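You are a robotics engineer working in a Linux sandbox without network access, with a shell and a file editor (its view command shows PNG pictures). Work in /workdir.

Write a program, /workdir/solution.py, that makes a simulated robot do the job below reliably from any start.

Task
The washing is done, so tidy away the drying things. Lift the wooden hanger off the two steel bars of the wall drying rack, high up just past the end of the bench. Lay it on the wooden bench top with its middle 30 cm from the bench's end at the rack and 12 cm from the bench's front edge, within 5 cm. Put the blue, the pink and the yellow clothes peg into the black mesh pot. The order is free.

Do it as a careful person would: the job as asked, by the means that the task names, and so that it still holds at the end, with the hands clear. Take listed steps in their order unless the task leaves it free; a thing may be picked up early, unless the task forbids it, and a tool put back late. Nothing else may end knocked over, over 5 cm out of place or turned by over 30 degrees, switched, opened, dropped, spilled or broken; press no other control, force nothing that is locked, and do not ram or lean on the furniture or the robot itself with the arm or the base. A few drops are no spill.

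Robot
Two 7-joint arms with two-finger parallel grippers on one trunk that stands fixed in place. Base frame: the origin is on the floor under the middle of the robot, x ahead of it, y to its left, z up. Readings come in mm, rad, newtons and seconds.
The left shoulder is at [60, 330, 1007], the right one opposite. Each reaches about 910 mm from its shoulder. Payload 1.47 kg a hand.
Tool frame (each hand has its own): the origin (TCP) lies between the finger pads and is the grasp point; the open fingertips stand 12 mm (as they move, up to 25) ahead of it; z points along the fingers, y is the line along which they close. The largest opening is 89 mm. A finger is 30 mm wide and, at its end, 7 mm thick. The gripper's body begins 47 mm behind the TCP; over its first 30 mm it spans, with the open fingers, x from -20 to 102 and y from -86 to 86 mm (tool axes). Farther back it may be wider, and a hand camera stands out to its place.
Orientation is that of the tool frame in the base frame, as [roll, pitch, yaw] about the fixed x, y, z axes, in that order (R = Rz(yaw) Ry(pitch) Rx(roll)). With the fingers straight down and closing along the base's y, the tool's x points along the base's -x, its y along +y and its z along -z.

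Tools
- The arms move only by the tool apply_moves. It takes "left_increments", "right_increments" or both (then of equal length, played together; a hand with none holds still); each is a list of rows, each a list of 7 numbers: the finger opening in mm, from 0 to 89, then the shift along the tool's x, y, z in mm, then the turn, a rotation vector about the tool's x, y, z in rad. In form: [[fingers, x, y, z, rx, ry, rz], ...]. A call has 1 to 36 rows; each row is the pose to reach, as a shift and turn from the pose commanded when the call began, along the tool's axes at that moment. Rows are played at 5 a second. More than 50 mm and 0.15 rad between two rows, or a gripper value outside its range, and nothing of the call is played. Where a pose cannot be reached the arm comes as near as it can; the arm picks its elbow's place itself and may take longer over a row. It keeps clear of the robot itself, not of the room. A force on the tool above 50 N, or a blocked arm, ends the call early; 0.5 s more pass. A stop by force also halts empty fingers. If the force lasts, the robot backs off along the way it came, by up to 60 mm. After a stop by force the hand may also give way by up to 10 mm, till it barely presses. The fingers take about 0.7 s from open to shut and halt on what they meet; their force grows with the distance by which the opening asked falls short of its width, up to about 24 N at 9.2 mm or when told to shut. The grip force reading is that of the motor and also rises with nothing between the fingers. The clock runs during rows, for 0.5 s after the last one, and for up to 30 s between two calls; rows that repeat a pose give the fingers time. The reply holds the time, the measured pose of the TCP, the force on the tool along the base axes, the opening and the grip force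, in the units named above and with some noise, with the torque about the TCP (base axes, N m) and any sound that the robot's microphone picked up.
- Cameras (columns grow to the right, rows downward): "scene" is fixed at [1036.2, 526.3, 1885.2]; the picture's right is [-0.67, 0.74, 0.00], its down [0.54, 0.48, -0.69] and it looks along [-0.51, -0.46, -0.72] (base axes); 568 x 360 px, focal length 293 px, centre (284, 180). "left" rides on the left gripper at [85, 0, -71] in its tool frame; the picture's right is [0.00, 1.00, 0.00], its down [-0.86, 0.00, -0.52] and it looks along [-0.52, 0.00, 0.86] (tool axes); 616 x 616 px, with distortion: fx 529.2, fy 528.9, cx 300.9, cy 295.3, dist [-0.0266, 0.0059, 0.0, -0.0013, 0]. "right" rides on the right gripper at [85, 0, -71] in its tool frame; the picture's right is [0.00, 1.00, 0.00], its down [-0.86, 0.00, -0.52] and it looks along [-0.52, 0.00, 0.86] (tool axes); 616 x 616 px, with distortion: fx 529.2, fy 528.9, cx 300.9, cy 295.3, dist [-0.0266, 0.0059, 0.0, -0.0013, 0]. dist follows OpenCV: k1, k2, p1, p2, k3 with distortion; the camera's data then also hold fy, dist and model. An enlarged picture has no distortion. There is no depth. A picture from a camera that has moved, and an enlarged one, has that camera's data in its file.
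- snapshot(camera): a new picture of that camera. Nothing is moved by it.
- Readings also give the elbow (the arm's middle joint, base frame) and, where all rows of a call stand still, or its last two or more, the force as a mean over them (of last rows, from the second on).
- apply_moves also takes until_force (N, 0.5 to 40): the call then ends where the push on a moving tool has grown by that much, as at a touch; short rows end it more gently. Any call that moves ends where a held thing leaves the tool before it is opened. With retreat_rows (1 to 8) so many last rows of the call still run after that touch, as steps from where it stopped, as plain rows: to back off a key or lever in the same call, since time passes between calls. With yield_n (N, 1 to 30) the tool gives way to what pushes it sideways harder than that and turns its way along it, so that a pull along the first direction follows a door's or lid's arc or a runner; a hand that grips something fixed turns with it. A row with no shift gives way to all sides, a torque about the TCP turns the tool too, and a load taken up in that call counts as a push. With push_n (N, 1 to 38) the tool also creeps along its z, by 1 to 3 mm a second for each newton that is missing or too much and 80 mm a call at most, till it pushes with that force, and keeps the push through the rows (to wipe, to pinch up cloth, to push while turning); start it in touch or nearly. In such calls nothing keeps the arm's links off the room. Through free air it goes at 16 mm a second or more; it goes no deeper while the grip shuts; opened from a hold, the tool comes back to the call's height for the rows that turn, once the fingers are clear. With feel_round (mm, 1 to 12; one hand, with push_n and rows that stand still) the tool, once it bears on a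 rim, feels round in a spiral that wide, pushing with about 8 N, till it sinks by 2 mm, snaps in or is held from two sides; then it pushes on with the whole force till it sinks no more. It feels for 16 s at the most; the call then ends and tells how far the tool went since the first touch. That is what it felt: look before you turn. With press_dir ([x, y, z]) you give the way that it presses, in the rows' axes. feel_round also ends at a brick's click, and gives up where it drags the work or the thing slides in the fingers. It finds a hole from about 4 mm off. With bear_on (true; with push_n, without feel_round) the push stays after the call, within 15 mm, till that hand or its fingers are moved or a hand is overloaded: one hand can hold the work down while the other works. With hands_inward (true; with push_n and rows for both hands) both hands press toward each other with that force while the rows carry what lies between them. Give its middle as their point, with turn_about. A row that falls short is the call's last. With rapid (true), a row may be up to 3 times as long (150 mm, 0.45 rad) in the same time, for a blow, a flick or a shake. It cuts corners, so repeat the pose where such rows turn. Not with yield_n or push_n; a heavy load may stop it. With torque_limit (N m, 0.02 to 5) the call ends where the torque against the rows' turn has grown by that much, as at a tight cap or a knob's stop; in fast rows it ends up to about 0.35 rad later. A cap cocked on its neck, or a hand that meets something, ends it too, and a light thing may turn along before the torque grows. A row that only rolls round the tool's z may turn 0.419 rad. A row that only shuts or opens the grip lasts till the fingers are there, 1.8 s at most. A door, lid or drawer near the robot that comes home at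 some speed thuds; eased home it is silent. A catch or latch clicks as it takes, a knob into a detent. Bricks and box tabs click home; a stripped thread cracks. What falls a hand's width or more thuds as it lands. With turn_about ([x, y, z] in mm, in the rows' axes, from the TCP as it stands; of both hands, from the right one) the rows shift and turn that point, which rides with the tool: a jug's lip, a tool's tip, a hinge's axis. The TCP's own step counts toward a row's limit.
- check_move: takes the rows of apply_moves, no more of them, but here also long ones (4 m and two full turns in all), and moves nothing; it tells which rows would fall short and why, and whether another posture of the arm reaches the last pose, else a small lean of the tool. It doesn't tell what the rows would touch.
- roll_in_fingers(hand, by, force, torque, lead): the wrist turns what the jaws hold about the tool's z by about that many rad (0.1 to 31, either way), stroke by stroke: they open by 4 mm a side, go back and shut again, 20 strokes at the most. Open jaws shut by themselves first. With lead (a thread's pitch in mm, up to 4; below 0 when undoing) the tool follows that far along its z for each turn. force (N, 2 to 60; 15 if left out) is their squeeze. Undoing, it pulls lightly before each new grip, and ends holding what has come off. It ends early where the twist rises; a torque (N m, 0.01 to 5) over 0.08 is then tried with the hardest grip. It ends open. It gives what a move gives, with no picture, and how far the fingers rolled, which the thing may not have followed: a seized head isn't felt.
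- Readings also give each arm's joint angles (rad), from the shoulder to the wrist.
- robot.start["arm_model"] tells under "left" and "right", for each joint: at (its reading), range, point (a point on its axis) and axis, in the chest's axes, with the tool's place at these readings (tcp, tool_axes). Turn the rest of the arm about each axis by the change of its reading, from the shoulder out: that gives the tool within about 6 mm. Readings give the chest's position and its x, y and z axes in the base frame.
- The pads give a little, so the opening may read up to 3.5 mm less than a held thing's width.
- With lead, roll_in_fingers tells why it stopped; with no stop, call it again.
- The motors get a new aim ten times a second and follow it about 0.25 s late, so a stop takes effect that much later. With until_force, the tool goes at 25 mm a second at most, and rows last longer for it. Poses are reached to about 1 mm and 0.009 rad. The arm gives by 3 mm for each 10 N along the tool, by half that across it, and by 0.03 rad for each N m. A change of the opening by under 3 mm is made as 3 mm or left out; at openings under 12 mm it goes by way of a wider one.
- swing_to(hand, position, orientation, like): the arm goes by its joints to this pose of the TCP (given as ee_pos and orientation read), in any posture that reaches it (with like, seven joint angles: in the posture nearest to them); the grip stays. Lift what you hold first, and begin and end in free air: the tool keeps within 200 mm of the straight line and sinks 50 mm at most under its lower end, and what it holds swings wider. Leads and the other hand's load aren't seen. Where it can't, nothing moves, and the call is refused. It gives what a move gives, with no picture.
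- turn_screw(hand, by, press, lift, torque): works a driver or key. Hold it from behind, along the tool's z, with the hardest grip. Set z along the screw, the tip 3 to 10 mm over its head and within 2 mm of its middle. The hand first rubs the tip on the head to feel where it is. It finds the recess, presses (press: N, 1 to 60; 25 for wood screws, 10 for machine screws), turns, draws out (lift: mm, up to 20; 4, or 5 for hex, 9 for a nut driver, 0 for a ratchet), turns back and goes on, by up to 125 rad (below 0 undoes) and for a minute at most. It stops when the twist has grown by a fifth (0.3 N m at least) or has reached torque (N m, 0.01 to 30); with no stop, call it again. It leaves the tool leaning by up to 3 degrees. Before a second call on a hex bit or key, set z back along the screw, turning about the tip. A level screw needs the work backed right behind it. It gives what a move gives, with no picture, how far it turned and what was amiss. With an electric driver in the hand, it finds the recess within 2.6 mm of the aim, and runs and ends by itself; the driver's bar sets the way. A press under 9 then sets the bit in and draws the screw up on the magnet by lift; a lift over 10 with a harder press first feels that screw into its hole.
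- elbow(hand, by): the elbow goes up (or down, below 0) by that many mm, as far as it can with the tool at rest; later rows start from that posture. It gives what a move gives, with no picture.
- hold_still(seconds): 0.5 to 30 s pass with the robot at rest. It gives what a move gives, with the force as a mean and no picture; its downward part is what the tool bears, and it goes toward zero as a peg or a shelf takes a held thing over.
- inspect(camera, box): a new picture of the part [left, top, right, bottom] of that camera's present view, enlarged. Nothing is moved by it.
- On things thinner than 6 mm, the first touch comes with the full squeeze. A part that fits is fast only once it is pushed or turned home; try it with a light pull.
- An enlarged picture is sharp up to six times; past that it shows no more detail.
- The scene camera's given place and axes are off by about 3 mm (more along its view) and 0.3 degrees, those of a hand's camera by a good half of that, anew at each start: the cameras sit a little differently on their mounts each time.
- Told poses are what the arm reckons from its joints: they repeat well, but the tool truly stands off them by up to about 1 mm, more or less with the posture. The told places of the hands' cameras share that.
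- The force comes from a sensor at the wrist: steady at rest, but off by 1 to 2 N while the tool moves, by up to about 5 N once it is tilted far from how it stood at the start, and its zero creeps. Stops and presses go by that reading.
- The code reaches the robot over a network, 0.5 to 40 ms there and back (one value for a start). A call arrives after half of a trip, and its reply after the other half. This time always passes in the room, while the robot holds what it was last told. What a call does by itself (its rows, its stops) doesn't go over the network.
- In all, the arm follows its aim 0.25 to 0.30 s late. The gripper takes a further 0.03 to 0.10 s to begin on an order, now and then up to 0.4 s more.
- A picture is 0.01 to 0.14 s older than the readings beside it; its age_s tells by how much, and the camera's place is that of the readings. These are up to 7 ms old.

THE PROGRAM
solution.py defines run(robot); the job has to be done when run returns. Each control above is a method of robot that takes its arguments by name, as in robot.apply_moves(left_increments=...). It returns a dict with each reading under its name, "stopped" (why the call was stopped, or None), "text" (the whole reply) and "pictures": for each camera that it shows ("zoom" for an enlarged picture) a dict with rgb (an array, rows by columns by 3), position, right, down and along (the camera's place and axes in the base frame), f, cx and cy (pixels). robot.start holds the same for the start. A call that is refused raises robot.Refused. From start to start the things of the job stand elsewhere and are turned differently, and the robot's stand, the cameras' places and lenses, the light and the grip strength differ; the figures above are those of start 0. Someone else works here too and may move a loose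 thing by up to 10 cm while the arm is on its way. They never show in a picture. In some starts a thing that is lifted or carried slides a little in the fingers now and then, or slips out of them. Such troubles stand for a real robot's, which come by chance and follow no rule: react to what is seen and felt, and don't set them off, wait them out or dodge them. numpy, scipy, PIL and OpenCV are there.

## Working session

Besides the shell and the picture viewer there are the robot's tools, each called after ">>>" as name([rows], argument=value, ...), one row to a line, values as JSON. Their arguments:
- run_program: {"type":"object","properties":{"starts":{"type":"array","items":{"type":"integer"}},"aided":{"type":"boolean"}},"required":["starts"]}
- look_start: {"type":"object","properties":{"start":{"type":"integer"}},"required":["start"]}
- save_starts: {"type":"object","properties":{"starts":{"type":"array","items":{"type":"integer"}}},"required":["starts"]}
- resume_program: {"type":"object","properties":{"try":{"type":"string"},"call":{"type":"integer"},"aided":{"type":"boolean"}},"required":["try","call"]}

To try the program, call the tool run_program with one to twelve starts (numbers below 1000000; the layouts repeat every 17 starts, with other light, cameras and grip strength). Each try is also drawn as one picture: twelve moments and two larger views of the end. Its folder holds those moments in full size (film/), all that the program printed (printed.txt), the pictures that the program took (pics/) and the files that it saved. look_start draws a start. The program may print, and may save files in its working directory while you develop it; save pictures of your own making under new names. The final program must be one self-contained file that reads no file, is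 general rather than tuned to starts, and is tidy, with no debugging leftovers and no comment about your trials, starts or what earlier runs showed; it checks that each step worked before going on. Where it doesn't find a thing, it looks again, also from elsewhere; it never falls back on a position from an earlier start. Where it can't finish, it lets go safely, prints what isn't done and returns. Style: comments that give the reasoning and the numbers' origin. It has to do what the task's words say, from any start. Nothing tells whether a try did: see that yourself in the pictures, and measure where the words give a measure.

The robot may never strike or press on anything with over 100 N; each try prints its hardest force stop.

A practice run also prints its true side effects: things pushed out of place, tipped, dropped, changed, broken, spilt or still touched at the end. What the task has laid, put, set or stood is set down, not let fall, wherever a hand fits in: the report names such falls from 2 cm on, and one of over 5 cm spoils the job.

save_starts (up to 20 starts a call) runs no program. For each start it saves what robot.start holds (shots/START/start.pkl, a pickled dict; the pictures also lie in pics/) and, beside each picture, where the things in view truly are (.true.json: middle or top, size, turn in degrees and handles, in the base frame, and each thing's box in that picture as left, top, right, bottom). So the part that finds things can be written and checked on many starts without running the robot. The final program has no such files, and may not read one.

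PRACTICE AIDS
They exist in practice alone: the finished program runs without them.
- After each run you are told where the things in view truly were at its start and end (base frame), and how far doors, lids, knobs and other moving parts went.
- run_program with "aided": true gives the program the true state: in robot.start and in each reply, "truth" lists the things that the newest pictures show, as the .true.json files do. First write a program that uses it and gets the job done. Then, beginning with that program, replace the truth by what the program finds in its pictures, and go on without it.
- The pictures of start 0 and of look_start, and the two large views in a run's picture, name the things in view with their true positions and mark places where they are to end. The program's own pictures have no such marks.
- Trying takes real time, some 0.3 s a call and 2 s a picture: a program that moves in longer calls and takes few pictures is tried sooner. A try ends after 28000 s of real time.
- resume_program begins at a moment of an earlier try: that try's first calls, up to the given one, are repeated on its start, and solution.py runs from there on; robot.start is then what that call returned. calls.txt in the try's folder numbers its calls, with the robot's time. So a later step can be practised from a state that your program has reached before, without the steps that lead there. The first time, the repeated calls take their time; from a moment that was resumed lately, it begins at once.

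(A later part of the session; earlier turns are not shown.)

>>> run_program(starts=[8000,8001,8002,8003,8004,8005,8006,8007,8008,8009,8010,8011])

```text
start 8000: the program ran to its end; ended at 210 s after 100 calls; force stops 0; side effects: none; picture: runs/034_start8000/film.png
truly, at the start (base frame, mm): clothes peg middle [689.0, 373.0, 855.0], turned -107.0 degrees; pen pot middle [717.0, 229.0, 899.0], turned 125.0 degrees; clothes peg middle [419.0, 74.0, 855.0], turned 179.0 degrees; clothes peg middle [611.0, 211.0, 855.0], turned -57.0 degrees; wooden hanger middle [397.0, -345.0, 1444.0], turned -45.0 degrees; folding bench right end top [576.0, 131.0, 850.0], turned -135.0 degrees; press heat dial middle [638.0, -239.0, 920.0], turned to 0.0 degrees (shut 0.0, open 210.0); press plug middle [822.0, -511.0, 1000.0], turned -135.0 degrees; press cord middle [795.0, -481.0, 883.0]
truly, at the end (base frame, mm): clothes peg middle [716.0, 216.0, 875.0], turned 177.0 degrees; pen pot middle [717.0, 229.0, 899.0], turned 126.0 degrees; clothes peg middle [718.0, 224.0, 859.0], turned 158.0 degrees; clothes peg middle [715.0, 240.0, 870.0], turned -6.0 degrees; wooden hanger middle [572.0, 123.0, 856.0], turned 27.0 degrees; folding bench right end top [576.0, 131.0, 850.0], turned -135.0 degrees; press heat dial middle [638.0, -239.0, 920.0], turned to 0.0 degrees (shut 0.0, open 210.0); press plug middle [822.0, -511.0, 1000.0], turned -135.0 degrees
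truly, parts that move: press heat dial turns from 0 (shut) to 210 (open) degrees: 0 at the start, 0 to 0 on the way, 0 at the end; brushes drawer slides from 0 (shut) to 336 (open) mm: 0 at the start, 0 to 0 on the way, 0 at the end
Done: the pegs are in the pot, and the hanger lies 6 mm from its goal.

start 8001: the program ran to its end; ended at 213 s after 101 calls; force stops 0; side effects: none; picture: runs/034_start8001/film.png
truly, at the start (base frame, mm): clothes peg middle [584.0, 127.0, 855.0], turned -117.0 degrees; pen pot middle [732.0, 245.0, 899.0], turned 121.0 degrees; clothes peg middle [611.0, 264.0, 855.0], turned -97.0 degrees; clothes peg middle [506.0, 0.0, 855.0], turned -125.0 degrees; wooden hanger middle [397.0, -345.0, 1444.0], turned -45.0 degrees; folding bench right end top [576.0, 131.0, 850.0], turned -135.0 degrees; press heat dial middle [638.0, -239.0, 920.0], turned to 0.0 degrees (shut 0.0, open 210.0); press plug middle [822.0, -511.0, 1000.0], turned -135.0 degrees; press cord middle [795.0, -481.0, 883.0]
truly, at the end (base frame, mm): clothes peg middle [737.0, 252.0, 859.0], turned 159.0 degrees; pen pot middle [732.0, 245.0, 899.0], turned 121.0 degrees; clothes peg middle [737.0, 243.0, 881.0], turned 177.0 degrees; clothes peg middle [730.0, 245.0, 870.0], turned 172.0 degrees; wooden hanger middle [576.0, 129.0, 856.0], turned 31.0 degrees; folding bench right end top [576.0, 131.0, 850.0], turned -135.0 degrees; press heat dial middle [638.0, -239.0, 920.0], turned to 0.0 degrees (shut 0.0, open 210.0); press plug middle [822.0, -511.0, 1000.0], turned -135.0 degrees; press cord middle [795.0, -481.0, 883.0]
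truly, parts that move: press heat dial turns from 0 (shut) to 210 (open) degrees: 0 at the start, 0 to 0 on the way, 0 at the end; press head turns from 0 (shut) to 62 (open) degrees: 61.9 at the start, 61.9 to 61.9 on the way, 61.9 at the end; brushes drawer slides from 0 (shut) to 336 (open) mm: 0 at the start, 0 to 0 on the way, 0 at the end; softener drawer slides from 0 (shut) to 336 (open) mm: 0 at the start, 0 to 0 on the way, 0 at the end
Done: the pegs are in the pot, and the hanger lies 10 mm from its goal.

start 8002: the program ran to its end; ended at 217 s after 102 calls; force stops 0; side effects: none; picture: runs/034_start8002/film.png
truly, at the start (base frame, mm): clothes peg middle [447.0, 154.0, 855.0], turned 43.0 degrees; pen pot middle [694.0, 267.0, 899.0], turned -95.0 degrees; clothes peg middle [499.0, 40.0, 855.0], turned 29.0 degrees; clothes peg middle [605.0, 23.0, 855.0], turned -56.0 degrees; wooden hanger middle [397.0, -345.0, 1444.0], turned -45.0 degrees; folding bench right end top [576.0, 131.0, 850.0], turned -135.0 degrees; press heat dial middle [638.0, -239.0, 920.0], turned to 0.0 degrees (shut 0.0, open 210.0); press cord middle [795.0, -481.0, 883.0]
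truly, at the end (base frame, mm): clothes peg middle [692.0, 269.0, 859.0], turned -11.0 degrees; pen pot middle [694.0, 267.0, 899.0], turned -95.0 degrees; clothes peg middle [694.0, 268.0, 870.0], turned -43.0 degrees; clothes peg middle [693.0, 260.0, 881.0], turned 169.0 degrees; wooden hanger middle [571.0, 125.0, 856.0], turned 45.0 degrees; folding bench right end top [576.0, 131.0, 850.0], turned -135.0 degrees; press heat dial middle [638.0, -239.0, 920.0], turned to 0.0 degrees (shut 0.0, open 210.0)
truly, parts that move: press heat dial turns from 0 (shut) to 210 (open) degrees: 0 at the start, 0 to 0 on the way, 0 at the end; softener drawer slides from 0 (shut) to 336 (open) mm: 0 at the start, 0 to 0 on the way, 0 at the end; press head turns from 0 (shut) to 62 (open) degrees: 61.9 at the start, 61.9 to 61.9 on the way, 61.9 at the end; brushes drawer slides from 0 (shut) to 336 (open) mm: 0 at the start, 0 to 0 on the way, 0 at the end
Done: the pegs are in the pot, and the hanger lies 6 mm from its goal.

start 8003: the program ran to its end; ended at 207 s after 100 calls; force stops 0; side effects: none; picture: runs/034_start8003/film.png
truly, at the start (base frame, mm): clothes peg middle [445.0, 49.0, 855.0], turned -87.0 degrees; pen pot middle [684.0, 337.0, 899.0], turned 58.0 degrees; clothes peg middle [542.0, 35.0, 855.0], turned -8.0 degrees; clothes peg middle [657.0, 189.0, 855.0], turned -4.0 degrees; wooden hanger middle [361.0, -381.0, 1444.0], turned -45.0 degrees; folding bench right end top [541.0, 95.0, 850.0], turned -135.0 degrees; press heat dial middle [602.0, -274.0, 920.0], turned to 0.0 degrees (shut 0.0, open 210.0); press cord middle [759.0, -516.0, 883.0]
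truly, at the end (base frame, mm): clothes peg middle [681.0, 337.0, 859.0], turned -39.0 degrees; pen pot middle [684.0, 337.0, 899.0], turned 58.0 degrees; clothes peg middle [685.0, 339.0, 870.0], turned 42.0 degrees; clothes peg middle [685.0, 342.0, 881.0], turned -13.0 degrees; wooden hanger middle [537.0, 85.0, 856.0], turned 44.0 degrees; folding bench right end top [541.0, 95.0, 850.0], turned -135.0 degrees; press heat dial middle [602.0, -274.0, 920.0], turned to 0.0 degrees (shut 0.0, open 210.0)
truly, parts that move: press heat dial turns from 0 (shut) to 210 (open) degrees: 0 at the start, 0 to 0 on the way, 0 at the end; brushes drawer slides from 0 (shut) to 336 (open) mm: 0 at the start, 0 to 0 on the way, 0 at the end; softener drawer slides from 0 (shut) to 336 (open) mm: 0 at the start, 0 to 0 on the way, 0 at the end; press head turns from 0 (shut) to 62 (open) degrees: 61.9 at the start, 61.9 to 61.9 on the way, 61.9 at the end
Done: the pegs are in the pot, and the hanger lies 6 mm from its goal.

start 8004: the program ran to its end; ended at 207 s after 101 calls; force stops 0; side effects: none; picture: runs/034_start8004/film.png
truly, at the start (base frame, mm): clothes peg middle [459.0, 81.0, 855.0], turned -43.0 degrees; pen pot middle [697.0, 307.0, 899.0], turned -43.0 degrees; clothes peg middle [480.0, 169.0, 855.0], turned 27.0 degrees; clothes peg middle [701.0, 135.0, 855.0], turned 92.0 degrees; wooden hanger middle [361.0, -381.0, 1444.0], turned -45.0 degrees; folding bench right end top [541.0, 95.0, 850.0], turned -135.0 degrees; press heat dial middle [602.0, -274.0, 920.0], turned to 0.0 degrees (shut 0.0, open 210.0); press plug middle [786.0, -546.0, 1000.0], turned -135.0 degrees; press cord middle [759.0, -516.0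, 883.0]
truly, at the end (base frame, mm): clothes peg middle [690.0, 303.0, 859.0], turned -38.0 degrees; pen pot middle [697.0, 307.0, 899.0], turned -43.0 degrees; clothes peg middle [704.0, 305.0, 875.0], turned 59.0 degrees; clothes peg middle [681.0, 304.0, 895.0], turned 38.0 degrees; wooden hanger middle [537.0, 88.0, 856.0], turned 45.0 degrees; folding bench right end top [541.0, 95.0, 850.0], turned -135.0 degrees; press heat dial middle [602.0, -274.0, 920.0], turned to 0.0 degrees (shut 0.0, open 210.0); press plug middle [786.0, -546.0, 1000.0], turned -135.0 degrees; press cord middle [759.0, -516.0, 883.0]
truly, parts that move: press heat dial turns from 0 (shut) to 210 (open) degrees: 0 at the start, 0 to 0 on the way, 0 at the end; press head turns from 0 (shut) to 62 (open) degrees: 61.9 at the start, 61.9 to 61.9 on the way, 61.9 at the end; brushes drawer slides from 0 (shut) to 336 (open) mm: 0 at the start, 0 to 0 on the way, 0 at the end
Done: the pegs are in the pot, and the hanger lies 6 mm from its goal.

start 8005: the program ran to its end; ended at 210 s after 103 calls; force stops 0; side effects: none; picture: runs/034_start8005/film.png
truly, at the start (base frame, mm): clothes peg middle [500.0, 40.0, 855.0], turned 78.0 degrees; pen pot middle [704.0, 288.0, 899.0], turned -149.0 degrees; clothes peg middle [683.0, 106.0, 855.0], turned 108.0 degrees; clothes peg middle [351.0, 43.0, 855.0], turned -59.0 degrees; wooden hanger middle [397.0, -345.0, 1444.0], turned -45.0 degrees; folding bench right end top [576.0, 131.0, 850.0], turned -135.0 degrees; press heat dial middle [638.0, -239.0, 920.0], turned to 0.0 degrees (shut 0.0, open 210.0); press cord middle [795.0, -481.0, 883.0]
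truly, at the end (base frame, mm): clothes peg middle [709.0, 290.0, 859.0], turned 174.0 degrees; pen pot middle [704.0, 289.0, 899.0], turned -149.0 degrees; clothes peg middle [701.0, 291.0, 883.0], turned 127.0 degrees; clothes peg middle [709.0, 286.0, 870.0], turned -138.0 degrees; wooden hanger middle [574.0, 124.0, 856.0], turned 46.0 degrees; folding bench right end top [576.0, 131.0, 850.0], turned -135.0 degrees; press heat dial middle [638.0, -239.0, 920.0], turned to 0.0 degrees (shut 0.0, open 210.0)
truly, parts that move: press heat dial turns from 0 (shut) to 210 (open) degrees: 0 at the start, 0 to 0 on the way, 0 at the end; press head turns from 0 (shut) to 62 (open) degrees: 61.9 at the start, 61.9 to 61.9 on the way, 61.9 at the end; brushes drawer slides from 0 (shut) to 336 (open) mm: 0 at the start, 0 to 0 on the way, 0 at the end
Done: the pegs are in the pot, and the hanger lies 6 mm from its goal.

start 8006: the program ran to its end; ended at 211 s after 102 calls; force stops 0; side effects: none; picture: runs/034_start8006/film.png
truly, at the start (base frame, mm): clothes peg middle [553.0, 156.0, 855.0], turned -56.0 degrees; pen pot middle [727.0, 314.0, 899.0], turned -164.0 degrees; clothes peg middle [576.0, -81.0, 855.0], turned 129.0 degrees; clothes peg middle [490.0, -50.0, 855.0], turned 143.0 degrees; wooden hanger middle [397.0, -416.0, 1444.0], turned -45.0 degrees; folding bench right end top [576.0, 60.0, 850.0], turned -135.0 degrees; press heat dial middle [638.0, -310.0, 920.0], turned to 0.0 degrees (shut 0.0, open 210.0); press head middle [902.0, -237.0, 1138.0], turned to 61.9 degrees (shut 0.0, open 62.0); press plug middle [822.0, -581.0, 1000.0], turned -135.0 degrees; press cord middle [795.0, -552.0, 883.0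]; linen press middle [877.0, -212.0, 915.0], turned -135.0 degrees
truly, at the end (base frame, mm): clothes peg middle [725.0, 314.0, 859.0], turned -7.0 degrees; pen pot middle [727.0, 314.0, 899.0], turned -164.0 degrees; clothes peg middle [733.0, 306.0, 870.0], turned -163.0 degrees; clothes peg middle [728.0, 326.0, 873.0], turned 178.0 degrees; wooden hanger middle [571.0, 55.0, 856.0], turned 45.0 degrees; folding bench right end top [576.0, 60.0, 850.0], turned -135.0 degrees; press heat dial middle [638.0, -310.0, 920.0], turned to 0.0 degrees (shut 0.0, open 210.0)
truly, parts that move: press heat dial turns from 0 (shut) to 210 (open) degrees: 0 at the start, 0 to 0 on the way, 0 at the end; press head turns from 0 (shut) to 62 (open) degrees: 61.9 at the start, 61.9 to 61.9 on the way, 61.9 at the end; brushes drawer slides from 0 (shut) to 336 (open) mm: 0 at the start, 0 to 0 on the way, 0 at the end
Done: the pegs are in the pot, and the hanger lies 6 mm from its goal.

start 8007: the program ran to its end; ended at 211 s after 102 calls; force stops 0; side effects: none; picture: runs/034_start8007/film.png
truly, at the start (base frame, mm): clothes peg middle [563.0, 161.0, 855.0], turned -148.0 degrees; pen pot middle [663.0, 332.0, 899.0], turned 151.0 degrees; clothes peg middle [593.0, 233.0, 855.0], turned -39.0 degrees; clothes peg middle [540.0, 65.0, 855.0], turned -41.0 degrees; wooden hanger middle [397.0, -345.0, 1444.0], turned -45.0 degrees; folding bench right end top [576.0, 131.0, 850.0], turned -135.0 degrees; press heat dial middle [638.0, -239.0, 920.0], turned to 0.0 degrees (shut 0.0, open 210.0); press cord middle [795.0, -481.0, 883.0]
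truly, at the end (base frame, mm): clothes peg middle [662.0, 332.0, 859.0], turned -158.0 degrees; pen pot middle [663.0, 332.0, 899.0], turned 151.0 degrees; clothes peg middle [665.0, 337.0, 881.0], turned 3.0 degrees; clothes peg middle [657.0, 328.0, 870.0], turned -38.0 degrees; wooden hanger middle [573.0, 120.0, 856.0], turned 45.0 degrees; folding bench right end top [576.0, 131.0, 850.0], turned -135.0 degrees
truly, parts that move: press heat dial turns from 0 (shut) to 210 (open) degrees: 0 at the start, 0 to 0 on the way, 0 at the end; brushes drawer slides from 0 (shut) to 336 (open) mm: 0 at the start, 0 to 0 on the way, 0 at the end; softener drawer slides from 0 (shut) to 336 (open) mm: 0 at the start, 0 to 0 on the way, 0 at the end; press head turns from 0 (shut) to 62 (open) degrees: 61.9 at the start, 61.9 to 61.9 on the way, 61.9 at the end
Done: the pegs are in the pot, and the hanger lies 7 mm from its goal.

start 8008: the program ran to its end; ended at 211 s after 101 calls; force stops 0; side effects: none; picture: runs/034_start8008/film.png
truly, at the start (base frame, mm): clothes peg middle [580.0, 216.0, 855.0], turned -151.0 degrees; pen pot middle [729.0, 325.0, 899.0], turned 146.0 degrees; clothes peg middle [555.0, 128.0, 855.0], turned 33.0 degrees; clothes peg middle [559.0, 33.0, 855.0], turned -106.0 degrees; wooden hanger middle [432.0, -310.0, 1444.0], turned -45.0 degrees; folding bench right end top [612.0, 166.0, 850.0], turned -135.0 degrees; press heat dial middle [673.0, -204.0, 920.0], turned to 0.0 degrees (shut 0.0, open 210.0)
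truly, at the end (base frame, mm): clothes peg middle [728.0, 318.0, 874.0], turned 168.0 degrees; pen pot middle [729.0, 325.0, 899.0], turned 146.0 degrees; clothes peg middle [727.0, 315.0, 859.0], turned 4.0 degrees; clothes peg middle [723.0, 337.0, 864.0], turned 24.0 degrees; wooden hanger middle [610.0, 158.0, 856.0], turned 45.0 degrees; folding bench right end top [612.0, 166.0, 850.0], turned -135.0 degrees; press heat dial middle [673.0, -204.0, 920.0], turned to 0.0 degrees (shut 0.0, open 210.0); press plug middle [857.0, -475.0, 1000.0], turned -135.0 degrees
truly, parts that move: press heat dial turns from 0 (shut) to 210 (open) degrees: 0 at the start, 0 to 0 on the way, 0 at the end; softener drawer slides from 0 (shut) to 336 (open) mm: 0 at the start, 0 to 0 on the way, 0 at the end; press head turns from 0 (shut) to 62 (open) degrees: 61.9 at the start, 61.9 to 61.9 on the way, 61.9 at the end; brushes drawer slides from 0 (shut) to 336 (open) mm: 0 at the start, 0 to 0 on the way, 0 at the end
Done: the pegs are in the pot, and the hanger lies 6 mm from its goal.

start 8009: the program ran to its end; ended at 210 s after 102 calls; force stops 0; side effects: none; picture: runs/034_start8009/film.png
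truly, at the start (base frame, mm): clothes peg middle [454.0, 76.0, 855.0], turned 37.0 degrees; pen pot middle [703.0, 291.0, 899.0], turned 161.0 degrees; clothes peg middle [523.0, -21.0, 855.0], turned -152.0 degrees; clothes peg middle [733.0, 151.0, 855.0], turned -4.0 degrees; wooden hanger middle [397.0, -345.0, 1444.0], turned -45.0 degrees; folding bench right end top [576.0, 131.0, 850.0], turned -135.0 degrees; press heat dial middle [638.0, -239.0, 920.0], turned to 0.0 degrees (shut 0.0, open 210.0); press cord middle [795.0, -481.0, 883.0]
truly, at the end (base frame, mm): clothes peg middle [707.0, 279.0, 864.0], turned -170.0 degrees; pen pot middle [704.0, 291.0, 899.0], turned 160.0 degrees; clothes peg middle [708.0, 297.0, 859.0], turned 179.0 degrees; clothes peg middle [698.0, 293.0, 870.0], turned 21.0 degrees; wooden hanger middle [572.0, 123.0, 856.0], turned 45.0 degrees; folding bench right end top [576.0, 131.0, 850.0], turned -135.0 degrees
truly, parts that move: press heat dial turns from 0 (shut) to 210 (open) degrees: 0 at the start, 0 to 0 on the way, 0 at the end; brushes drawer slides from 0 (shut) to 336 (open) mm: 0 at the start, 0 to 0 on the way, 0 at the end; softener drawer slides from 0 (shut) to 336 (open) mm: 0 at the start, 0 to 0 on the way, 0 at the end; press head turns from 0 (shut) to 62 (open) degrees: 61.9 at the start, 61.9 to 61.9 on the way, 61.9 at the end
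Done: the pegs are in the pot, and the hanger lies 6 mm from its goal.

start 8010: the program ran to its end; ended at 203 s after 101 calls; force stops 0; side effects: none; picture: runs/034_start8010/film.png
truly, at the start (base frame, mm): clothes peg middle [613.0, 29.0, 855.0], turned 111.0 degrees; pen pot middle [781.0, 207.0, 899.0], turned -172.0 degrees; clothes peg middle [556.0, 200.0, 855.0], turned -45.0 degrees; clothes peg middle [511.0, -56.0, 855.0], turned -31.0 degrees; wooden hanger middle [397.0, -345.0, 1444.0], turned -45.0 degrees; folding bench right end top [576.0, 131.0, 850.0], turned -135.0 degrees; press heat dial middle [638.0, -239.0, 920.0], turned to 0.0 degrees (shut 0.0, open 210.0); press plug middle [822.0, -511.0, 1000.0], turned -135.0 degrees; press cord middle [795.0, -481.0, 883.0]
truly, at the end (base frame, mm): clothes peg middle [781.0, 197.0, 859.0], turned 159.0 degrees; pen pot middle [782.0, 207.0, 899.0], turned -172.0 degrees; clothes peg middle [776.0, 199.0, 870.0], turned -12.0 degrees; clothes peg middle [780.0, 218.0, 871.0], turned 0.0 degrees; wooden hanger middle [573.0, 119.0, 856.0], turned 27.0 degrees; folding bench right end top [576.0, 131.0, 850.0], turned -135.0 degrees; press heat dial middle [638.0, -239.0, 920.0], turned to 0.0 degrees (shut 0.0, open 210.0); press plug middle [822.0, -511.0, 1000.0], turned -135.0 degrees
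truly, parts that move: press heat dial turns from 0 (shut) to 210 (open) degrees: 0 at the start, 0 to 0 on the way, 0 at the end; press head turns from 0 (shut) to 62 (open) degrees: 61.9 at the start, 61.9 to 61.9 on the way, 61.9 at the end; brushes drawer slides from 0 (shut) to 336 (open) mm: 0 at the start, 0 to 0 on the way, 0 at the end
Done: the pegs are in the pot, and the hanger lies 8 mm from its goal.

start 8011: the program ran to its end; ended at 212 s after 101 calls; force stops 0; side effects: none; picture: runs/034_start8011/film.png
truly, at the start (base frame, mm): clothes peg middle [663.0, 318.0, 855.0], turned 68.0 degrees; pen pot middle [735.0, 219.0, 899.0], turned 160.0 degrees; clothes peg middle [540.0, 169.0, 855.0], turned 81.0 degrees; clothes peg middle [596.0, 141.0, 855.0], turned 50.0 degrees; wooden hanger middle [397.0, -345.0, 1444.0], turned -45.0 degrees; folding bench right end top [576.0, 131.0, 850.0], turned -135.0 degrees; press heat dial middle [638.0, -239.0, 920.0], turned to 0.0 degrees (shut 0.0, open 210.0); press plug middle [822.0, -511.0, 1000.0], turned -135.0 degrees; press cord middle [795.0, -481.0, 883.0]
truly, at the end (base frame, mm): clothes peg middle [733.0, 214.0, 882.0], turned -26.0 degrees; pen pot middle [736.0, 219.0, 899.0], turned 160.0 degrees; clothes peg middle [738.0, 214.0, 859.0], turned 165.0 degrees; clothes peg middle [726.0, 222.0, 870.0], turned 57.0 degrees; wooden hanger middle [576.0, 121.0, 856.0], turned 27.0 degrees; folding bench right end top [576.0, 131.0, 850.0], turned -135.0 degrees; press heat dial middle [638.0, -239.0, 920.0], turned to 0.0 degrees (shut 0.0, open 210.0); press plug middle [822.0, -511.0, 1000.0], turned -135.0 degrees
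truly, parts that move: press heat dial turns from 0 (shut) to 210 (open) degrees: 0 at the start, 0 to 0 on the way, 0 at the end; press head turns from 0 (shut) to 62 (open) degrees: 61.9 at the start, 61.9 to 61.9 on the way, 61.9 at the end; brushes drawer slides from 0 (shut) to 336 (open) mm: 0 at the start, 0 to 0 on the way, 0 at the end
Done: the pegs are in the pot, and the hanger lies 7 mm from its goal.
```

```bash
cd /workdir; md5sum solution.py
```

```text
e751469b541c7240410fc366f5263c14  solution.py
```

View /workdir/runs/034_start8004/film.png

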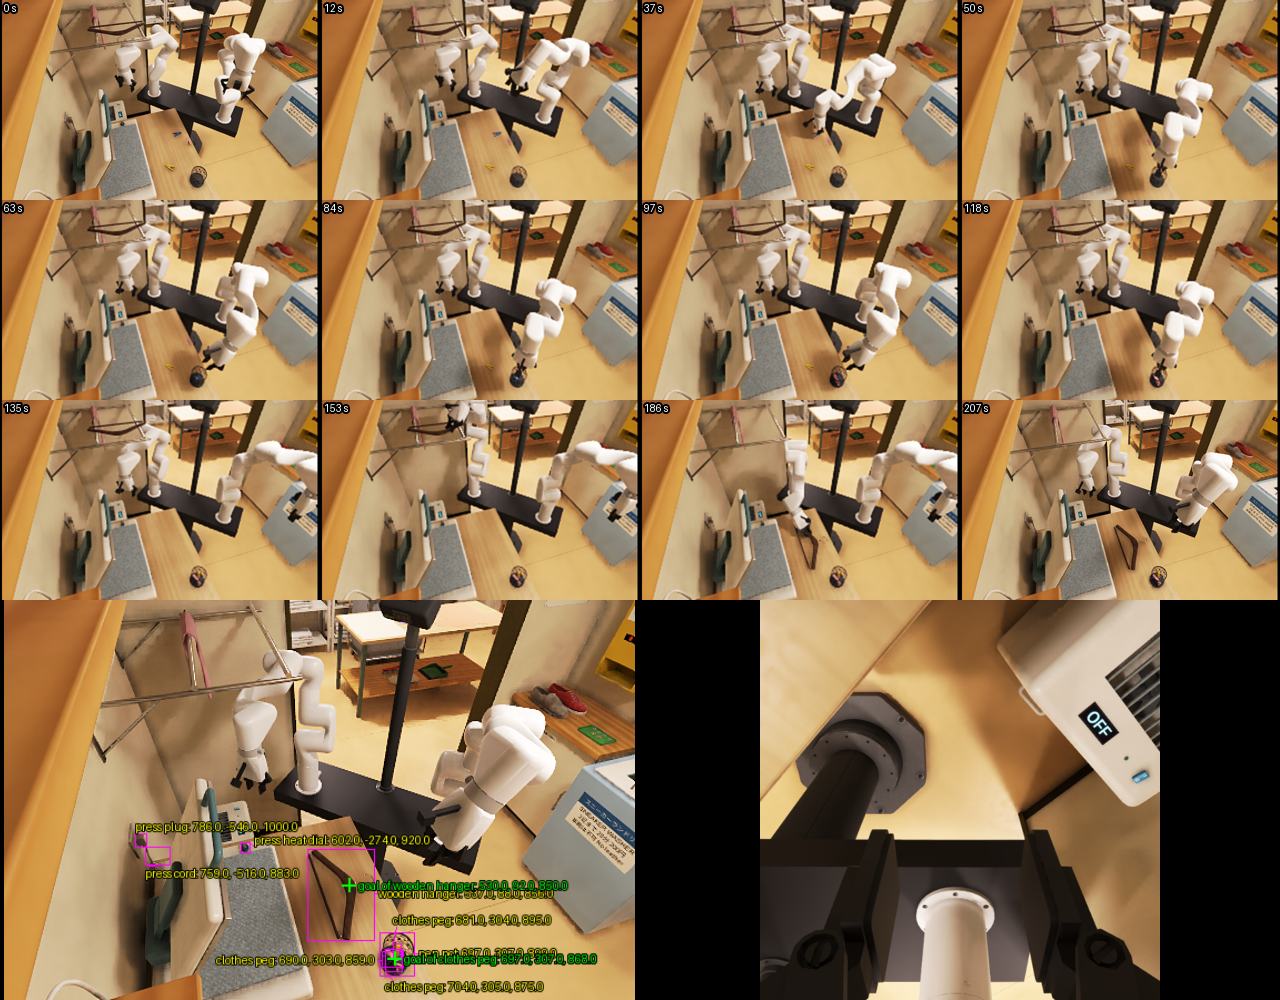

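>>> run_program(starts=[8012,8013,8014,8015,8016,91234,123457,250001,377777,500003,654321,888888])

```text
start 8012: the program ran to its end; ended at 212 s after 102 calls; force stops 0; side effects: none; picture: runs/035_start8012/film.png
truly, at the start (base frame, mm): clothes peg middle [587.0, 74.0, 855.0], turned -26.0 degrees; pen pot middle [744.0, 392.0, 899.0], turned 0.0 degrees; clothes peg middle [791.0, 230.0, 855.0], turned -78.0 degrees; clothes peg middle [404.0, 89.0, 855.0], turned -139.0 degrees; wooden hanger middle [432.0, -310.0, 1444.0], turned -45.0 degrees; folding bench right end top [612.0, 166.0, 850.0], turned -135.0 degrees; press heat dial middle [673.0, -204.0, 920.0], turned to 0.0 degrees (shut 0.0, open 210.0)
truly, at the end (base frame, mm): clothes peg middle [746.0, 384.0, 864.0], turned 8.0 degrees; pen pot middle [744.0, 392.0, 899.0], turned 0.0 degrees; clothes peg middle [739.0, 391.0, 877.0], turned -1.0 degrees; clothes peg middle [745.0, 405.0, 864.0], turned 179.0 degrees; wooden hanger middle [606.0, 158.0, 856.0], turned 45.0 degrees; folding bench right end top [612.0, 166.0, 850.0], turned -135.0 degrees; press heat dial middle [673.0, -204.0, 920.0], turned to 0.0 degrees (shut 0.0, open 210.0); press plug middle [857.0, -475.0, 1000.0], turned -135.0 degrees
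truly, parts that move: press heat dial turns from 0 (shut) to 210 (open) degrees: 0 at the start, 0 to 0 on the way, 0 at the end; press head turns from 0 (shut) to 62 (open) degrees: 61.9 at the start, 61.9 to 61.9 on the way, 61.9 at the end; softener drawer slides from 0 (shut) to 336 (open) mm: 0 at the start, 0 to 0 on the way, 0 at the end; brushes drawer slides from 0 (shut) to 336 (open) mm: 0 at the start, 0 to 0 on the way, 0 at the end
Done: the pegs are in the pot, and the hanger lies 6 mm from its goal.

start 8013: the program ran to its end; ended at 221 s after 104 calls; force stops 0; side effects: none; picture: runs/035_start8013/film.png
truly, at the start (base frame, mm): clothes peg middle [675.0, 145.0, 855.0], turned 177.0 degrees; pen pot middle [739.0, 244.0, 899.0], turned -8.0 degrees; clothes peg middle [564.0, 183.0, 855.0], turned 67.0 degrees; clothes peg middle [423.0, 1.0, 855.0], turned -137.0 degrees; wooden hanger middle [361.0, -381.0, 1444.0], turned -45.0 degrees; folding bench right end top [541.0, 95.0, 850.0], turned -135.0 degrees; press heat dial middle [602.0, -274.0, 920.0], turned to 0.0 degrees (shut 0.0, open 210.0); press plug middle [786.0, -546.0, 1000.0], turned -135.0 degrees; press cord middle [759.0, -516.0, 883.0]
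truly, at the end (base frame, mm): clothes peg middle [738.0, 245.0, 870.0], turned 175.0 degrees; pen pot middle [739.0, 244.0, 899.0], turned -8.0 degrees; clothes peg middle [741.0, 243.0, 881.0], turned -3.0 degrees; clothes peg middle [745.0, 243.0, 859.0], turned 172.0 degrees; wooden hanger middle [541.0, 87.0, 856.0], turned 45.0 degrees; folding bench right end top [541.0, 95.0, 850.0], turned -135.0 degrees; press heat dial middle [602.0, -274.0, 920.0], turned to 0.0 degrees (shut 0.0, open 210.0); press plug middle [786.0, -546.0, 1000.0], turned -135.0 degrees
truly, parts that move: press heat dial turns from 0 (shut) to 210 (open) degrees: 0 at the start, 0 to 0 on the way, 0 at the end; press head turns from 0 (shut) to 62 (open) degrees: 61.9 at the start, 61.9 to 61.9 on the way, 61.9 at the end; brushes drawer slides from 0 (shut) to 336 (open) mm: 0 at the start, 0 to 0 on the way, 0 at the end
Done: the pegs are in the pot, and the hanger lies 7 mm from its goal.

start 8014: the program ran to its end; ended at 212 s after 101 calls; force stops 0; side effects: none; picture: runs/035_start8014/film.png
truly, at the start (base frame, mm): clothes peg middle [570.0, 24.0, 855.0], turned -53.0 degrees; pen pot middle [754.0, 197.0, 899.0], turned -88.0 degrees; clothes peg middle [605.0, 260.0, 855.0], turned 78.0 degrees; clothes peg middle [407.0, 36.0, 855.0], turned 94.0 degrees; wooden hanger middle [361.0, -381.0, 1444.0], turned -45.0 degrees; folding bench right end top [541.0, 95.0, 850.0], turned -135.0 degrees; press heat dial middle [602.0, -274.0, 920.0], turned to 0.0 degrees (shut 0.0, open 210.0); press cord middle [759.0, -516.0, 883.0]
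truly, at the end (base frame, mm): clothes peg middle [750.0, 200.0, 859.0], turned 0.0 degrees; pen pot middle [754.0, 197.0, 899.0], turned -88.0 degrees; clothes peg middle [747.0, 194.0, 881.0], turned -36.0 degrees; clothes peg middle [757.0, 197.0, 870.0], turned 167.0 degrees; wooden hanger middle [537.0, 85.0, 856.0], turned 33.0 degrees; folding bench right end top [541.0, 95.0, 850.0], turned -135.0 degrees
truly, parts that move: press heat dial turns from 0 (shut) to 210 (open) degrees: 0 at the start, 0 to 0 on the way, 0 at the end; brushes drawer slides from 0 (shut) to 336 (open) mm: 0 at the start, 0 to 0 on the way, 0 at the end; press head turns from 0 (shut) to 62 (open) degrees: 61.9 at the start, 61.9 to 61.9 on the way, 61.9 at the end; softener drawer slides from 0 (shut) to 336 (open) mm: 0 at the start, 0 to 0 on the way, 0 at the end
Done: the pegs are in the pot, and the hanger lies 7 mm from its goal.

start 8015: the program ran to its end; ended at 211 s after 101 calls; force stops 0; side effects: none; picture: runs/035_start8015/film.png
truly, at the start (base frame, mm): clothes peg middle [487.0, 87.0, 855.0], turned 123.0 degrees; pen pot middle [817.0, 253.0, 899.0], turned 122.0 degrees; clothes peg middle [641.0, 313.0, 855.0], turned -67.0 degrees; clothes peg middle [684.0, 206.0, 855.0], turned 74.0 degrees; wooden hanger middle [397.0, -345.0, 1444.0], turned -45.0 degrees; folding bench right end top [576.0, 131.0, 850.0], turned -135.0 degrees; press heat dial middle [638.0, -239.0, 920.0], turned to 0.0 degrees (shut 0.0, open 210.0); press plug middle [822.0, -511.0, 1000.0], turned -135.0 degrees; press cord middle [795.0, -481.0, 883.0]
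truly, at the end (base frame, mm): clothes peg middle [821.0, 256.0, 859.0], turned 174.0 degrees; pen pot middle [817.0, 253.0, 899.0], turned 122.0 degrees; clothes peg middle [819.0, 245.0, 870.0], turned 161.0 degrees; clothes peg middle [813.0, 266.0, 878.0], turned 8.0 degrees; wooden hanger middle [572.0, 121.0, 856.0], turned 45.0 degrees; folding bench right end top [576.0, 131.0, 850.0], turned -135.0 degrees; press heat dial middle [638.0, -239.0, 920.0], turned to 0.0 degrees (shut 0.0, open 210.0); press plug middle [822.0, -511.0, 1000.0], turned -135.0 degrees
truly, parts that move: press heat dial turns from 0 (shut) to 210 (open) degrees: 0 at the start, 0 to 0 on the way, 0 at the end; press head turns from 0 (shut) to 62 (open) degrees: 61.9 at the start, 61.9 to 61.9 on the way, 61.9 at the end; brushes drawer slides from 0 (shut) to 336 (open) mm: 0 at the start, 0 to 0 on the way, 0 at the end
Done: the pegs are in the pot, and the hanger lies 6 mm from its goal.

start 8016: the program ran to its end; ended at 202 s after 101 calls; force stops 0; side effects: none; picture: runs/035_start8016/film.png
truly, at the start (base frame, mm): clothes peg middle [697.0, 344.0, 855.0], turned 163.0 degrees; pen pot middle [740.0, 213.0, 899.0], turned 175.0 degrees; clothes peg middle [605.0, 120.0, 855.0], turned -105.0 degrees; clothes peg middle [602.0, 292.0, 855.0], turned 171.0 degrees; wooden hanger middle [361.0, -381.0, 1444.0], turned -45.0 degrees; folding bench right end top [541.0, 95.0, 850.0], turned -135.0 degrees; press heat dial middle [602.0, -274.0, 920.0], turned to 0.0 degrees (shut 0.0, open 210.0); press plug middle [786.0, -546.0, 1000.0], turned -135.0 degrees; press cord middle [759.0, -516.0, 883.0]
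truly, at the end (base frame, mm): clothes peg middle [738.0, 207.0, 880.0], turned 144.0 degrees; pen pot middle [740.0, 213.0, 899.0], turned 176.0 degrees; clothes peg middle [740.0, 226.0, 864.0], turned -1.0 degrees; clothes peg middle [738.0, 202.0, 864.0], turned 171.0 degrees; wooden hanger middle [536.0, 87.0, 856.0], turned 40.0 degrees; folding bench right end top [541.0, 95.0, 850.0], turned -135.0 degrees; press heat dial middle [602.0, -274.0, 920.0], turned to 0.0 degrees (shut 0.0, open 210.0); press plug middle [786.0, -546.0, 1000.0], turned -135.0 degrees
truly, parts that move: press heat dial turns from 0 (shut) to 210 (open) degrees: 0 at the start, 0 to 0 on the way, 0 at the end; press head turns from 0 (shut) to 62 (open) degrees: 61.9 at the start, 61.9 to 61.9 on the way, 61.9 at the end; brushes drawer slides from 0 (shut) to 336 (open) mm: 0 at the start, 0 to 0 on the way, 0 at the end
Done: the pegs are in the pot, and the hanger lies 6 mm from its goal.

start 91234: the program ran to its end; ended at 218 s after 102 calls; force stops 0; side effects: none; picture: runs/035_start91234/film.png
truly, at the start (base frame, mm): clothes peg middle [447.0, 154.0, 855.0], turned 43.0 degrees; pen pot middle [694.0, 267.0, 899.0], turned -95.0 degrees; clothes peg middle [499.0, 40.0, 855.0], turned 29.0 degrees; clothes peg middle [605.0, 23.0, 855.0], turned -56.0 degrees; wooden hanger middle [397.0, -345.0, 1444.0], turned -45.0 degrees; folding bench right end top [576.0, 131.0, 850.0], turned -135.0 degrees; press heat dial middle [638.0, -239.0, 920.0], turned to 0.0 degrees (shut 0.0, open 210.0); press cord middle [795.0, -481.0, 883.0]
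truly, at the end (base frame, mm): clothes peg middle [689.0, 279.0, 864.0], turned 26.0 degrees; pen pot middle [694.0, 267.0, 899.0], turned -95.0 degrees; clothes peg middle [695.0, 260.0, 859.0], turned 16.0 degrees; clothes peg middle [701.0, 260.0, 870.0], turned -156.0 degrees; wooden hanger middle [573.0, 124.0, 856.0], turned 45.0 degrees; folding bench right end top [576.0, 131.0, 850.0], turned -135.0 degrees; press heat dial middle [638.0, -239.0, 920.0], turned to 0.0 degrees (shut 0.0, open 210.0)
truly, parts that move: press heat dial turns from 0 (shut) to 210 (open) degrees: 0 at the start, 0 to 0 on the way, 0 at the end; brushes drawer slides from 0 (shut) to 336 (open) mm: 0 at the start, 0 to 0 on the way, 0 at the end; softener drawer slides from 0 (shut) to 336 (open) mm: 0 at the start, 0 to 0 on the way, 0 at the end; press head turns from 0 (shut) to 62 (open) degrees: 61.9 at the start, 61.9 to 61.9 on the way, 61.9 at the end
Done: the pegs are in the pot, and the hanger lies 6 mm from its goal.

start 123457: the program ran to its end; ended at 204 s after 100 calls; force stops 0; side effects: none; picture: runs/035_start123457/film.png
truly, at the start (base frame, mm): clothes peg middle [613.0, 29.0, 855.0], turned 111.0 degrees; pen pot middle [781.0, 207.0, 899.0], turned -172.0 degrees; clothes peg middle [556.0, 200.0, 855.0], turned -45.0 degrees; clothes peg middle [511.0, -56.0, 855.0], turned -31.0 degrees; wooden hanger middle [397.0, -345.0, 1444.0], turned -45.0 degrees; folding bench right end top [576.0, 131.0, 850.0], turned -135.0 degrees; press heat dial middle [638.0, -239.0, 920.0], turned to 0.0 degrees (shut 0.0, open 210.0); press plug middle [822.0, -511.0, 1000.0], turned -135.0 degrees; press cord middle [795.0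, -481.0, 883.0]
truly, at the end (base frame, mm): clothes peg middle [784.0, 206.0, 859.0], turned 170.0 degrees; pen pot middle [781.0, 207.0, 899.0], turned -172.0 degrees; clothes peg middle [779.0, 210.0, 881.0], turned -24.0 degrees; clothes peg middle [778.0, 212.0, 870.0], turned 23.0 degrees; wooden hanger middle [572.0, 123.0, 856.0], turned 21.0 degrees; folding bench right end top [576.0, 131.0, 850.0], turned -135.0 degrees; press heat dial middle [638.0, -239.0, 920.0], turned to 0.0 degrees (shut 0.0, open 210.0); press plug middle [822.0, -511.0, 1000.0], turned -135.0 degrees
truly, parts that move: press heat dial turns from 0 (shut) to 210 (open) degrees: 0 at the start, 0 to 0 on the way, 0 at the end; press head turns from 0 (shut) to 62 (open) degrees: 61.9 at the start, 61.9 to 61.9 on the way, 61.9 at the end; brushes drawer slides from 0 (shut) to 336 (open) mm: 0 at the start, 0 to 0 on the way, 0 at the end
Done: the pegs are in the pot, and the hanger lies 6 mm from its goal.

start 250001: the program ran to its end; ended at 247 s after 125 calls; force stops 0; side effects: none; picture: runs/035_start250001/film.png
truly, at the start (base frame, mm): clothes peg middle [553.0, 156.0, 855.0], turned -56.0 degrees; pen pot middle [727.0, 314.0, 899.0], turned -164.0 degrees; clothes peg middle [576.0, -81.0, 855.0], turned 129.0 degrees; clothes peg middle [490.0, -50.0, 855.0], turned 143.0 degrees; wooden hanger middle [397.0, -416.0, 1444.0], turned -45.0 degrees; folding bench right end top [576.0, 60.0, 850.0], turned -135.0 degrees; press heat dial middle [638.0, -310.0, 920.0], turned to 0.0 degrees (shut 0.0, open 210.0); press head middle [902.0, -237.0, 1138.0], turned to 61.9 degrees (shut 0.0, open 62.0); press plug middle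 [822.0, -581.0, 1000.0], turned -135.0 degrees; press cord middle [795.0, -552.0, 883.0]; linen press middle [877.0, -212.0, 915.0], turned -135.0 degrees
truly, at the end (base frame, mm): clothes peg middle [724.0, 313.0, 859.0], turned -11.0 degrees; pen pot middle [727.0, 314.0, 899.0], turned -164.0 degrees; clothes peg middle [731.0, 318.0, 871.0], turned 134.0 degrees; clothes peg middle [714.0, 313.0, 879.0], turned -74.0 degrees; wooden hanger middle [588.0, 55.0, 856.0], turned -135.0 degrees; folding bench right end top [576.0, 60.0, 850.0], turned -135.0 degrees; press heat dial middle [638.0, -310.0, 920.0], turned to 0.0 degrees (shut 0.0, open 210.0)
truly, parts that move: press heat dial turns from 0 (shut) to 210 (open) degrees: 0 at the start, 0 to 0 on the way, 0 at the end; press head turns from 0 (shut) to 62 (open) degrees: 61.9 at the start, 61.9 to 61.9 on the way, 61.9 at the end; brushes drawer slides from 0 (shut) to 336 (open) mm: 0 at the start, 0 to 0 on the way, 0 at the end
The hanger: it slipped out of the fingers.
Done: the pegs are in the pot, and the hanger lies 21 mm from its goal.

start 377777: the program ran to its end; ended at 230 s after 117 calls; force stops 0; side effects: none; picture: runs/035_start377777/film.png
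truly, at the start (base frame, mm): clothes peg middle [613.0, 29.0, 855.0], turned 111.0 degrees; pen pot middle [781.0, 207.0, 899.0], turned -172.0 degrees; clothes peg middle [556.0, 200.0, 855.0], turned -45.0 degrees; clothes peg middle [511.0, -56.0, 855.0], turned -31.0 degrees; wooden hanger middle [397.0, -345.0, 1444.0], turned -45.0 degrees; folding bench right end top [576.0, 131.0, 850.0], turned -135.0 degrees; press heat dial middle [638.0, -239.0, 920.0], turned to 0.0 degrees (shut 0.0, open 210.0); press plug middle [822.0, -511.0, 1000.0], turned -135.0 degrees; press cord middle [795.0, -481.0, 883.0]
truly, at the end (base frame, mm): clothes peg middle [782.0, 214.0, 859.0], turned -173.0 degrees; pen pot middle [781.0, 207.0, 899.0], turned -172.0 degrees; clothes peg middle [780.0, 197.0, 880.0], turned 12.0 degrees; clothes peg middle [776.0, 202.0, 871.0], turned -42.0 degrees; wooden hanger middle [573.0, 120.0, 856.0], turned 27.0 degrees; folding bench right end top [576.0, 131.0, 850.0], turned -135.0 degrees; press heat dial middle [638.0, -239.0, 920.0], turned to 0.0 degrees (shut 0.0, open 210.0); press plug middle [822.0, -511.0, 1000.0], turned -135.0 degrees
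truly, parts that move: press heat dial turns from 0 (shut) to 210 (open) degrees: 0 at the start, 0 to 0 on the way, 0 at the end; press head turns from 0 (shut) to 62 (open) degrees: 61.9 at the start, 61.9 to 61.9 on the way, 61.9 at the end; brushes drawer slides from 0 (shut) to 336 (open) mm: 0 at the start, 0 to 0 on the way, 0 at the end
The hanger: it slipped out of the fingers.
The hanger: it slipped out of the fingers.
Done: the pegs are in the pot, and the hanger lies 7 mm from its goal.

start 500003: the program ran to its end; ended at 207 s after 102 calls; force stops 0; side effects: none; picture: runs/035_start500003/film.png
truly, at the start (base frame, mm): clothes peg middle [553.0, 156.0, 855.0], turned -56.0 degrees; pen pot middle [727.0, 314.0, 899.0], turned -164.0 degrees; clothes peg middle [576.0, -81.0, 855.0], turned 129.0 degrees; clothes peg middle [490.0, -50.0, 855.0], turned 143.0 degrees; wooden hanger middle [397.0, -416.0, 1444.0], turned -45.0 degrees; folding bench right end top [576.0, 60.0, 850.0], turned -135.0 degrees; press heat dial middle [638.0, -310.0, 920.0], turned to 0.0 degrees (shut 0.0, open 210.0); press head middle [902.0, -237.0, 1138.0], turned to 61.9 degrees (shut 0.0, open 62.0); press plug middle [822.0, -581.0, 1000.0], turned -135.0 degrees; press cord middle [795.0, -552.0, 883.0]; linen press middle [877.0, -212.0, 915.0], turned -135.0 degrees
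truly, at the end (base frame, mm): clothes peg middle [732.0, 318.0, 859.0], turned -46.0 degrees; pen pot middle [727.0, 314.0, 899.0], turned -164.0 degrees; clothes peg middle [710.0, 293.0, 884.0], turned 57.0 degrees; clothes peg middle [722.0, 303.0, 873.0], turned 152.0 degrees; wooden hanger middle [570.0, 54.0, 856.0], turned 45.0 degrees; folding bench right end top [576.0, 60.0, 850.0], turned -135.0 degrees; press heat dial middle [638.0, -310.0, 920.0], turned to 0.0 degrees (shut 0.0, open 210.0)
truly, parts that move: press heat dial turns from 0 (shut) to 210 (open) degrees: 0 at the start, 0 to 0 on the way, 0 at the end; press head turns from 0 (shut) to 62 (open) degrees: 61.9 at the start, 61.9 to 61.9 on the way, 61.9 at the end; softener drawer slides from 0 (shut) to 336 (open) mm: 0 at the start, 0 to 0 on the way, 0 at the end; brushes drawer slides from 0 (shut) to 336 (open) mm: 0 at the start, 0 to 0 on the way, 0 at the end
Done: the pegs are in the pot, and the hanger lies 6 mm from its goal.

start 654321: the program ran to its end; ended at 235 s after 112 calls; force stops 0; side effects: none; picture: runs/035_start654321/film.png
truly, at the start (base frame, mm): clothes peg middle [487.0, 87.0, 855.0], turned 123.0 degrees; pen pot middle [817.0, 253.0, 899.0], turned 122.0 degrees; clothes peg middle [641.0, 313.0, 855.0], turned -67.0 degrees; clothes peg middle [684.0, 206.0, 855.0], turned 74.0 degrees; wooden hanger middle [397.0, -345.0, 1444.0], turned -45.0 degrees; folding bench right end top [576.0, 131.0, 850.0], turned -135.0 degrees; press heat dial middle [638.0, -239.0, 920.0], turned to 0.0 degrees (shut 0.0, open 210.0); press cord middle [795.0, -481.0, 883.0]
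truly, at the end (base frame, mm): clothes peg middle [821.0, 255.0, 859.0], turned 174.0 degrees; pen pot middle [817.0, 253.0, 899.0], turned 122.0 degrees; clothes peg middle [822.0, 249.0, 881.0], turned -180.0 degrees; clothes peg middle [815.0, 258.0, 870.0], turned -27.0 degrees; wooden hanger middle [574.0, 122.0, 856.0], turned 45.0 degrees; folding bench right end top [576.0, 131.0, 850.0], turned -135.0 degrees
truly, parts that move: press heat dial turns from 0 (shut) to 210 (open) degrees: 0 at the start, 0 to 0 on the way, 0 at the end; brushes drawer slides from 0 (shut) to 336 (open) mm: 0 at the start, 0 to 0 on the way, 0 at the end; softener drawer slides from 0 (shut) to 336 (open) mm: 0 at the start, 0 to 0 on the way, 0 at the end; press head turns from 0 (shut) to 62 (open) degrees: 61.9 at the start, 61.9 to 61.9 on the way, 61.9 at the end
The pink peg: it is no longer where it was seen.
Done: the pegs are in the pot, and the hanger lies 6 mm from its goal.

start 888888: the program ran to its end; ended at 202 s after 102 calls; force stops 0; side effects: none; picture: runs/035_start888888/film.png
truly, at the start (base frame, mm): clothes peg middle [697.0, 344.0, 855.0], turned 163.0 degrees; pen pot middle [740.0, 213.0, 899.0], turned 175.0 degrees; clothes peg middle [605.0, 120.0, 855.0], turned -105.0 degrees; clothes peg middle [602.0, 292.0, 855.0], turned 171.0 degrees; wooden hanger middle [361.0, -381.0, 1444.0], turned -45.0 degrees; folding bench right end top [541.0, 95.0, 850.0], turned -135.0 degrees; press heat dial middle [602.0, -274.0, 920.0], turned to 0.0 degrees (shut 0.0, open 210.0); press cord middle [759.0, -516.0, 883.0]
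truly, at the end (base frame, mm): clothes peg middle [744.0, 208.0, 879.0], turned 162.0 degrees; pen pot middle [740.0, 213.0, 899.0], turned 175.0 degrees; clothes peg middle [740.0, 227.0, 864.0], turned -3.0 degrees; clothes peg middle [740.0, 203.0, 864.0], turned -173.0 degrees; wooden hanger middle [538.0, 88.0, 856.0], turned 39.0 degrees; folding bench right end top [541.0, 95.0, 850.0], turned -135.0 degrees; press heat dial middle [602.0, -274.0, 920.0], turned to 0.0 degrees (shut 0.0, open 210.0)
truly, parts that move: press heat dial turns from 0 (shut) to 210 (open) degrees: 0 at the start, 0 to 0 on the way, 0 at the end; press head turns from 0 (shut) to 62 (open) degrees: 61.9 at the start, 61.9 to 61.9 on the way, 61.9 at the end; brushes drawer slides from 0 (shut) to 336 (open) mm: 0 at the start, 0 to 0 on the way, 0 at the end
Done: the pegs are in the pot, and the hanger lies 6 mm from its goal.
```

```bash
cd /workdir; ls runs/035_start500003/pics/*.png | tail -9; ls runs/035_start250001/pics/*.png | tail -18;  ls runs/035_start654321/pics/*.png | head -16; cat mont.py
```

```text
runs/035_start500003/pics/094_right.png
runs/035_start500003/pics/096_right.png
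runs/035_start500003/pics/102_right.png
runs/035_start500003/pics/109_right.png
runs/035_start500003/pics/110_right.png
runs/035_start500003/pics/121_left.png
runs/035_start500003/pics/123_left.png
runs/035_start500003/pics/125_left.png
runs/035_start500003/pics/127_left.png
runs/035_start250001/pics/087_left.png
runs/035_start250001/pics/095_right.png
runs/035_start250001/pics/097_right.png
runs/035_start250001/pics/103_right.png
runs/035_start250001/pics/110_right.png
runs/035_start250001/pics/111_right.png
runs/035_start250001/pics/122_left.png
runs/035_start250001/pics/124_left.png
runs/035_start250001/pics/126_left.png
runs/035_start250001/pics/128_left.png
runs/035_start250001/pics/131_left.png
runs/035_start250001/pics/137_left.png
runs/035_start250001/pics/140_left.png
runs/035_start250001/pics/141_left.png
runs/035_start250001/pics/147_left.png
runs/035_start250001/pics/149_left.png
runs/035_start250001/pics/151_left.png
runs/035_start250001/pics/153_left.png
runs/035_start654321/pics/000_left.png
runs/035_start654321/pics/000_right.png
runs/035_start654321/pics/000_scene.png
runs/035_start654321/pics/004_left.png
runs/035_start654321/pics/007_left.png
runs/035_start654321/pics/009_left.png
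runs/035_start654321/pics/011_left.png
runs/035_start654321/pics/017_left.png
runs/035_start654321/pics/020_left.png
runs/035_start654321/pics/028_left.png
runs/035_start654321/pics/030_left.png
runs/035_start654321/pics/039_left.png
runs/035_start654321/pics/041_left.png
runs/035_start654321/pics/044_left.png
runs/035_start654321/pics/046_left.png
runs/035_start654321/pics/048_left.png
import cv2,sys,numpy as np
def mont(files,out,cols,scale=1.):
    ims=[cv2.imread(f) if isinstance(f,str) else f for f in files]
    ims=[cv2.resize(i,None,fx=scale,fy=scale,interpolation=cv2.INTER_AREA if scale<1 else cv2.INTER_CUBIC) for i in ims]
    h=max(i.shape[0] for i in ims);w=max(i.shape[1] for i in ims)
    rows=-(-len(ims)//cols);M=np.zeros((rows*h,cols*w,3),np.uint8)
    for k,i in enumerate(ims):
        y,x=k//cols*h,k%cols*w;M[y:y+i.shape[0],x:x+i.shape[1]]=i
        if isinstance(files[k],str):
            t=files[k].replace('runs/','').replace('/pics','').replace('.png','')[-28:]
            cv2.putText(M,t,(x+3,y+12),0,.4,(0,0,0),3);cv2.putText(M,t,(x+3,y+12),0,.4,(255,255,255),1)
    cv2.imwrite(out,M)
if __name__=='__main__': mont(sys.argv[3:],'/workdir/pics/m.png',int(sys.argv[1]),float(sys.argv[2]))
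```

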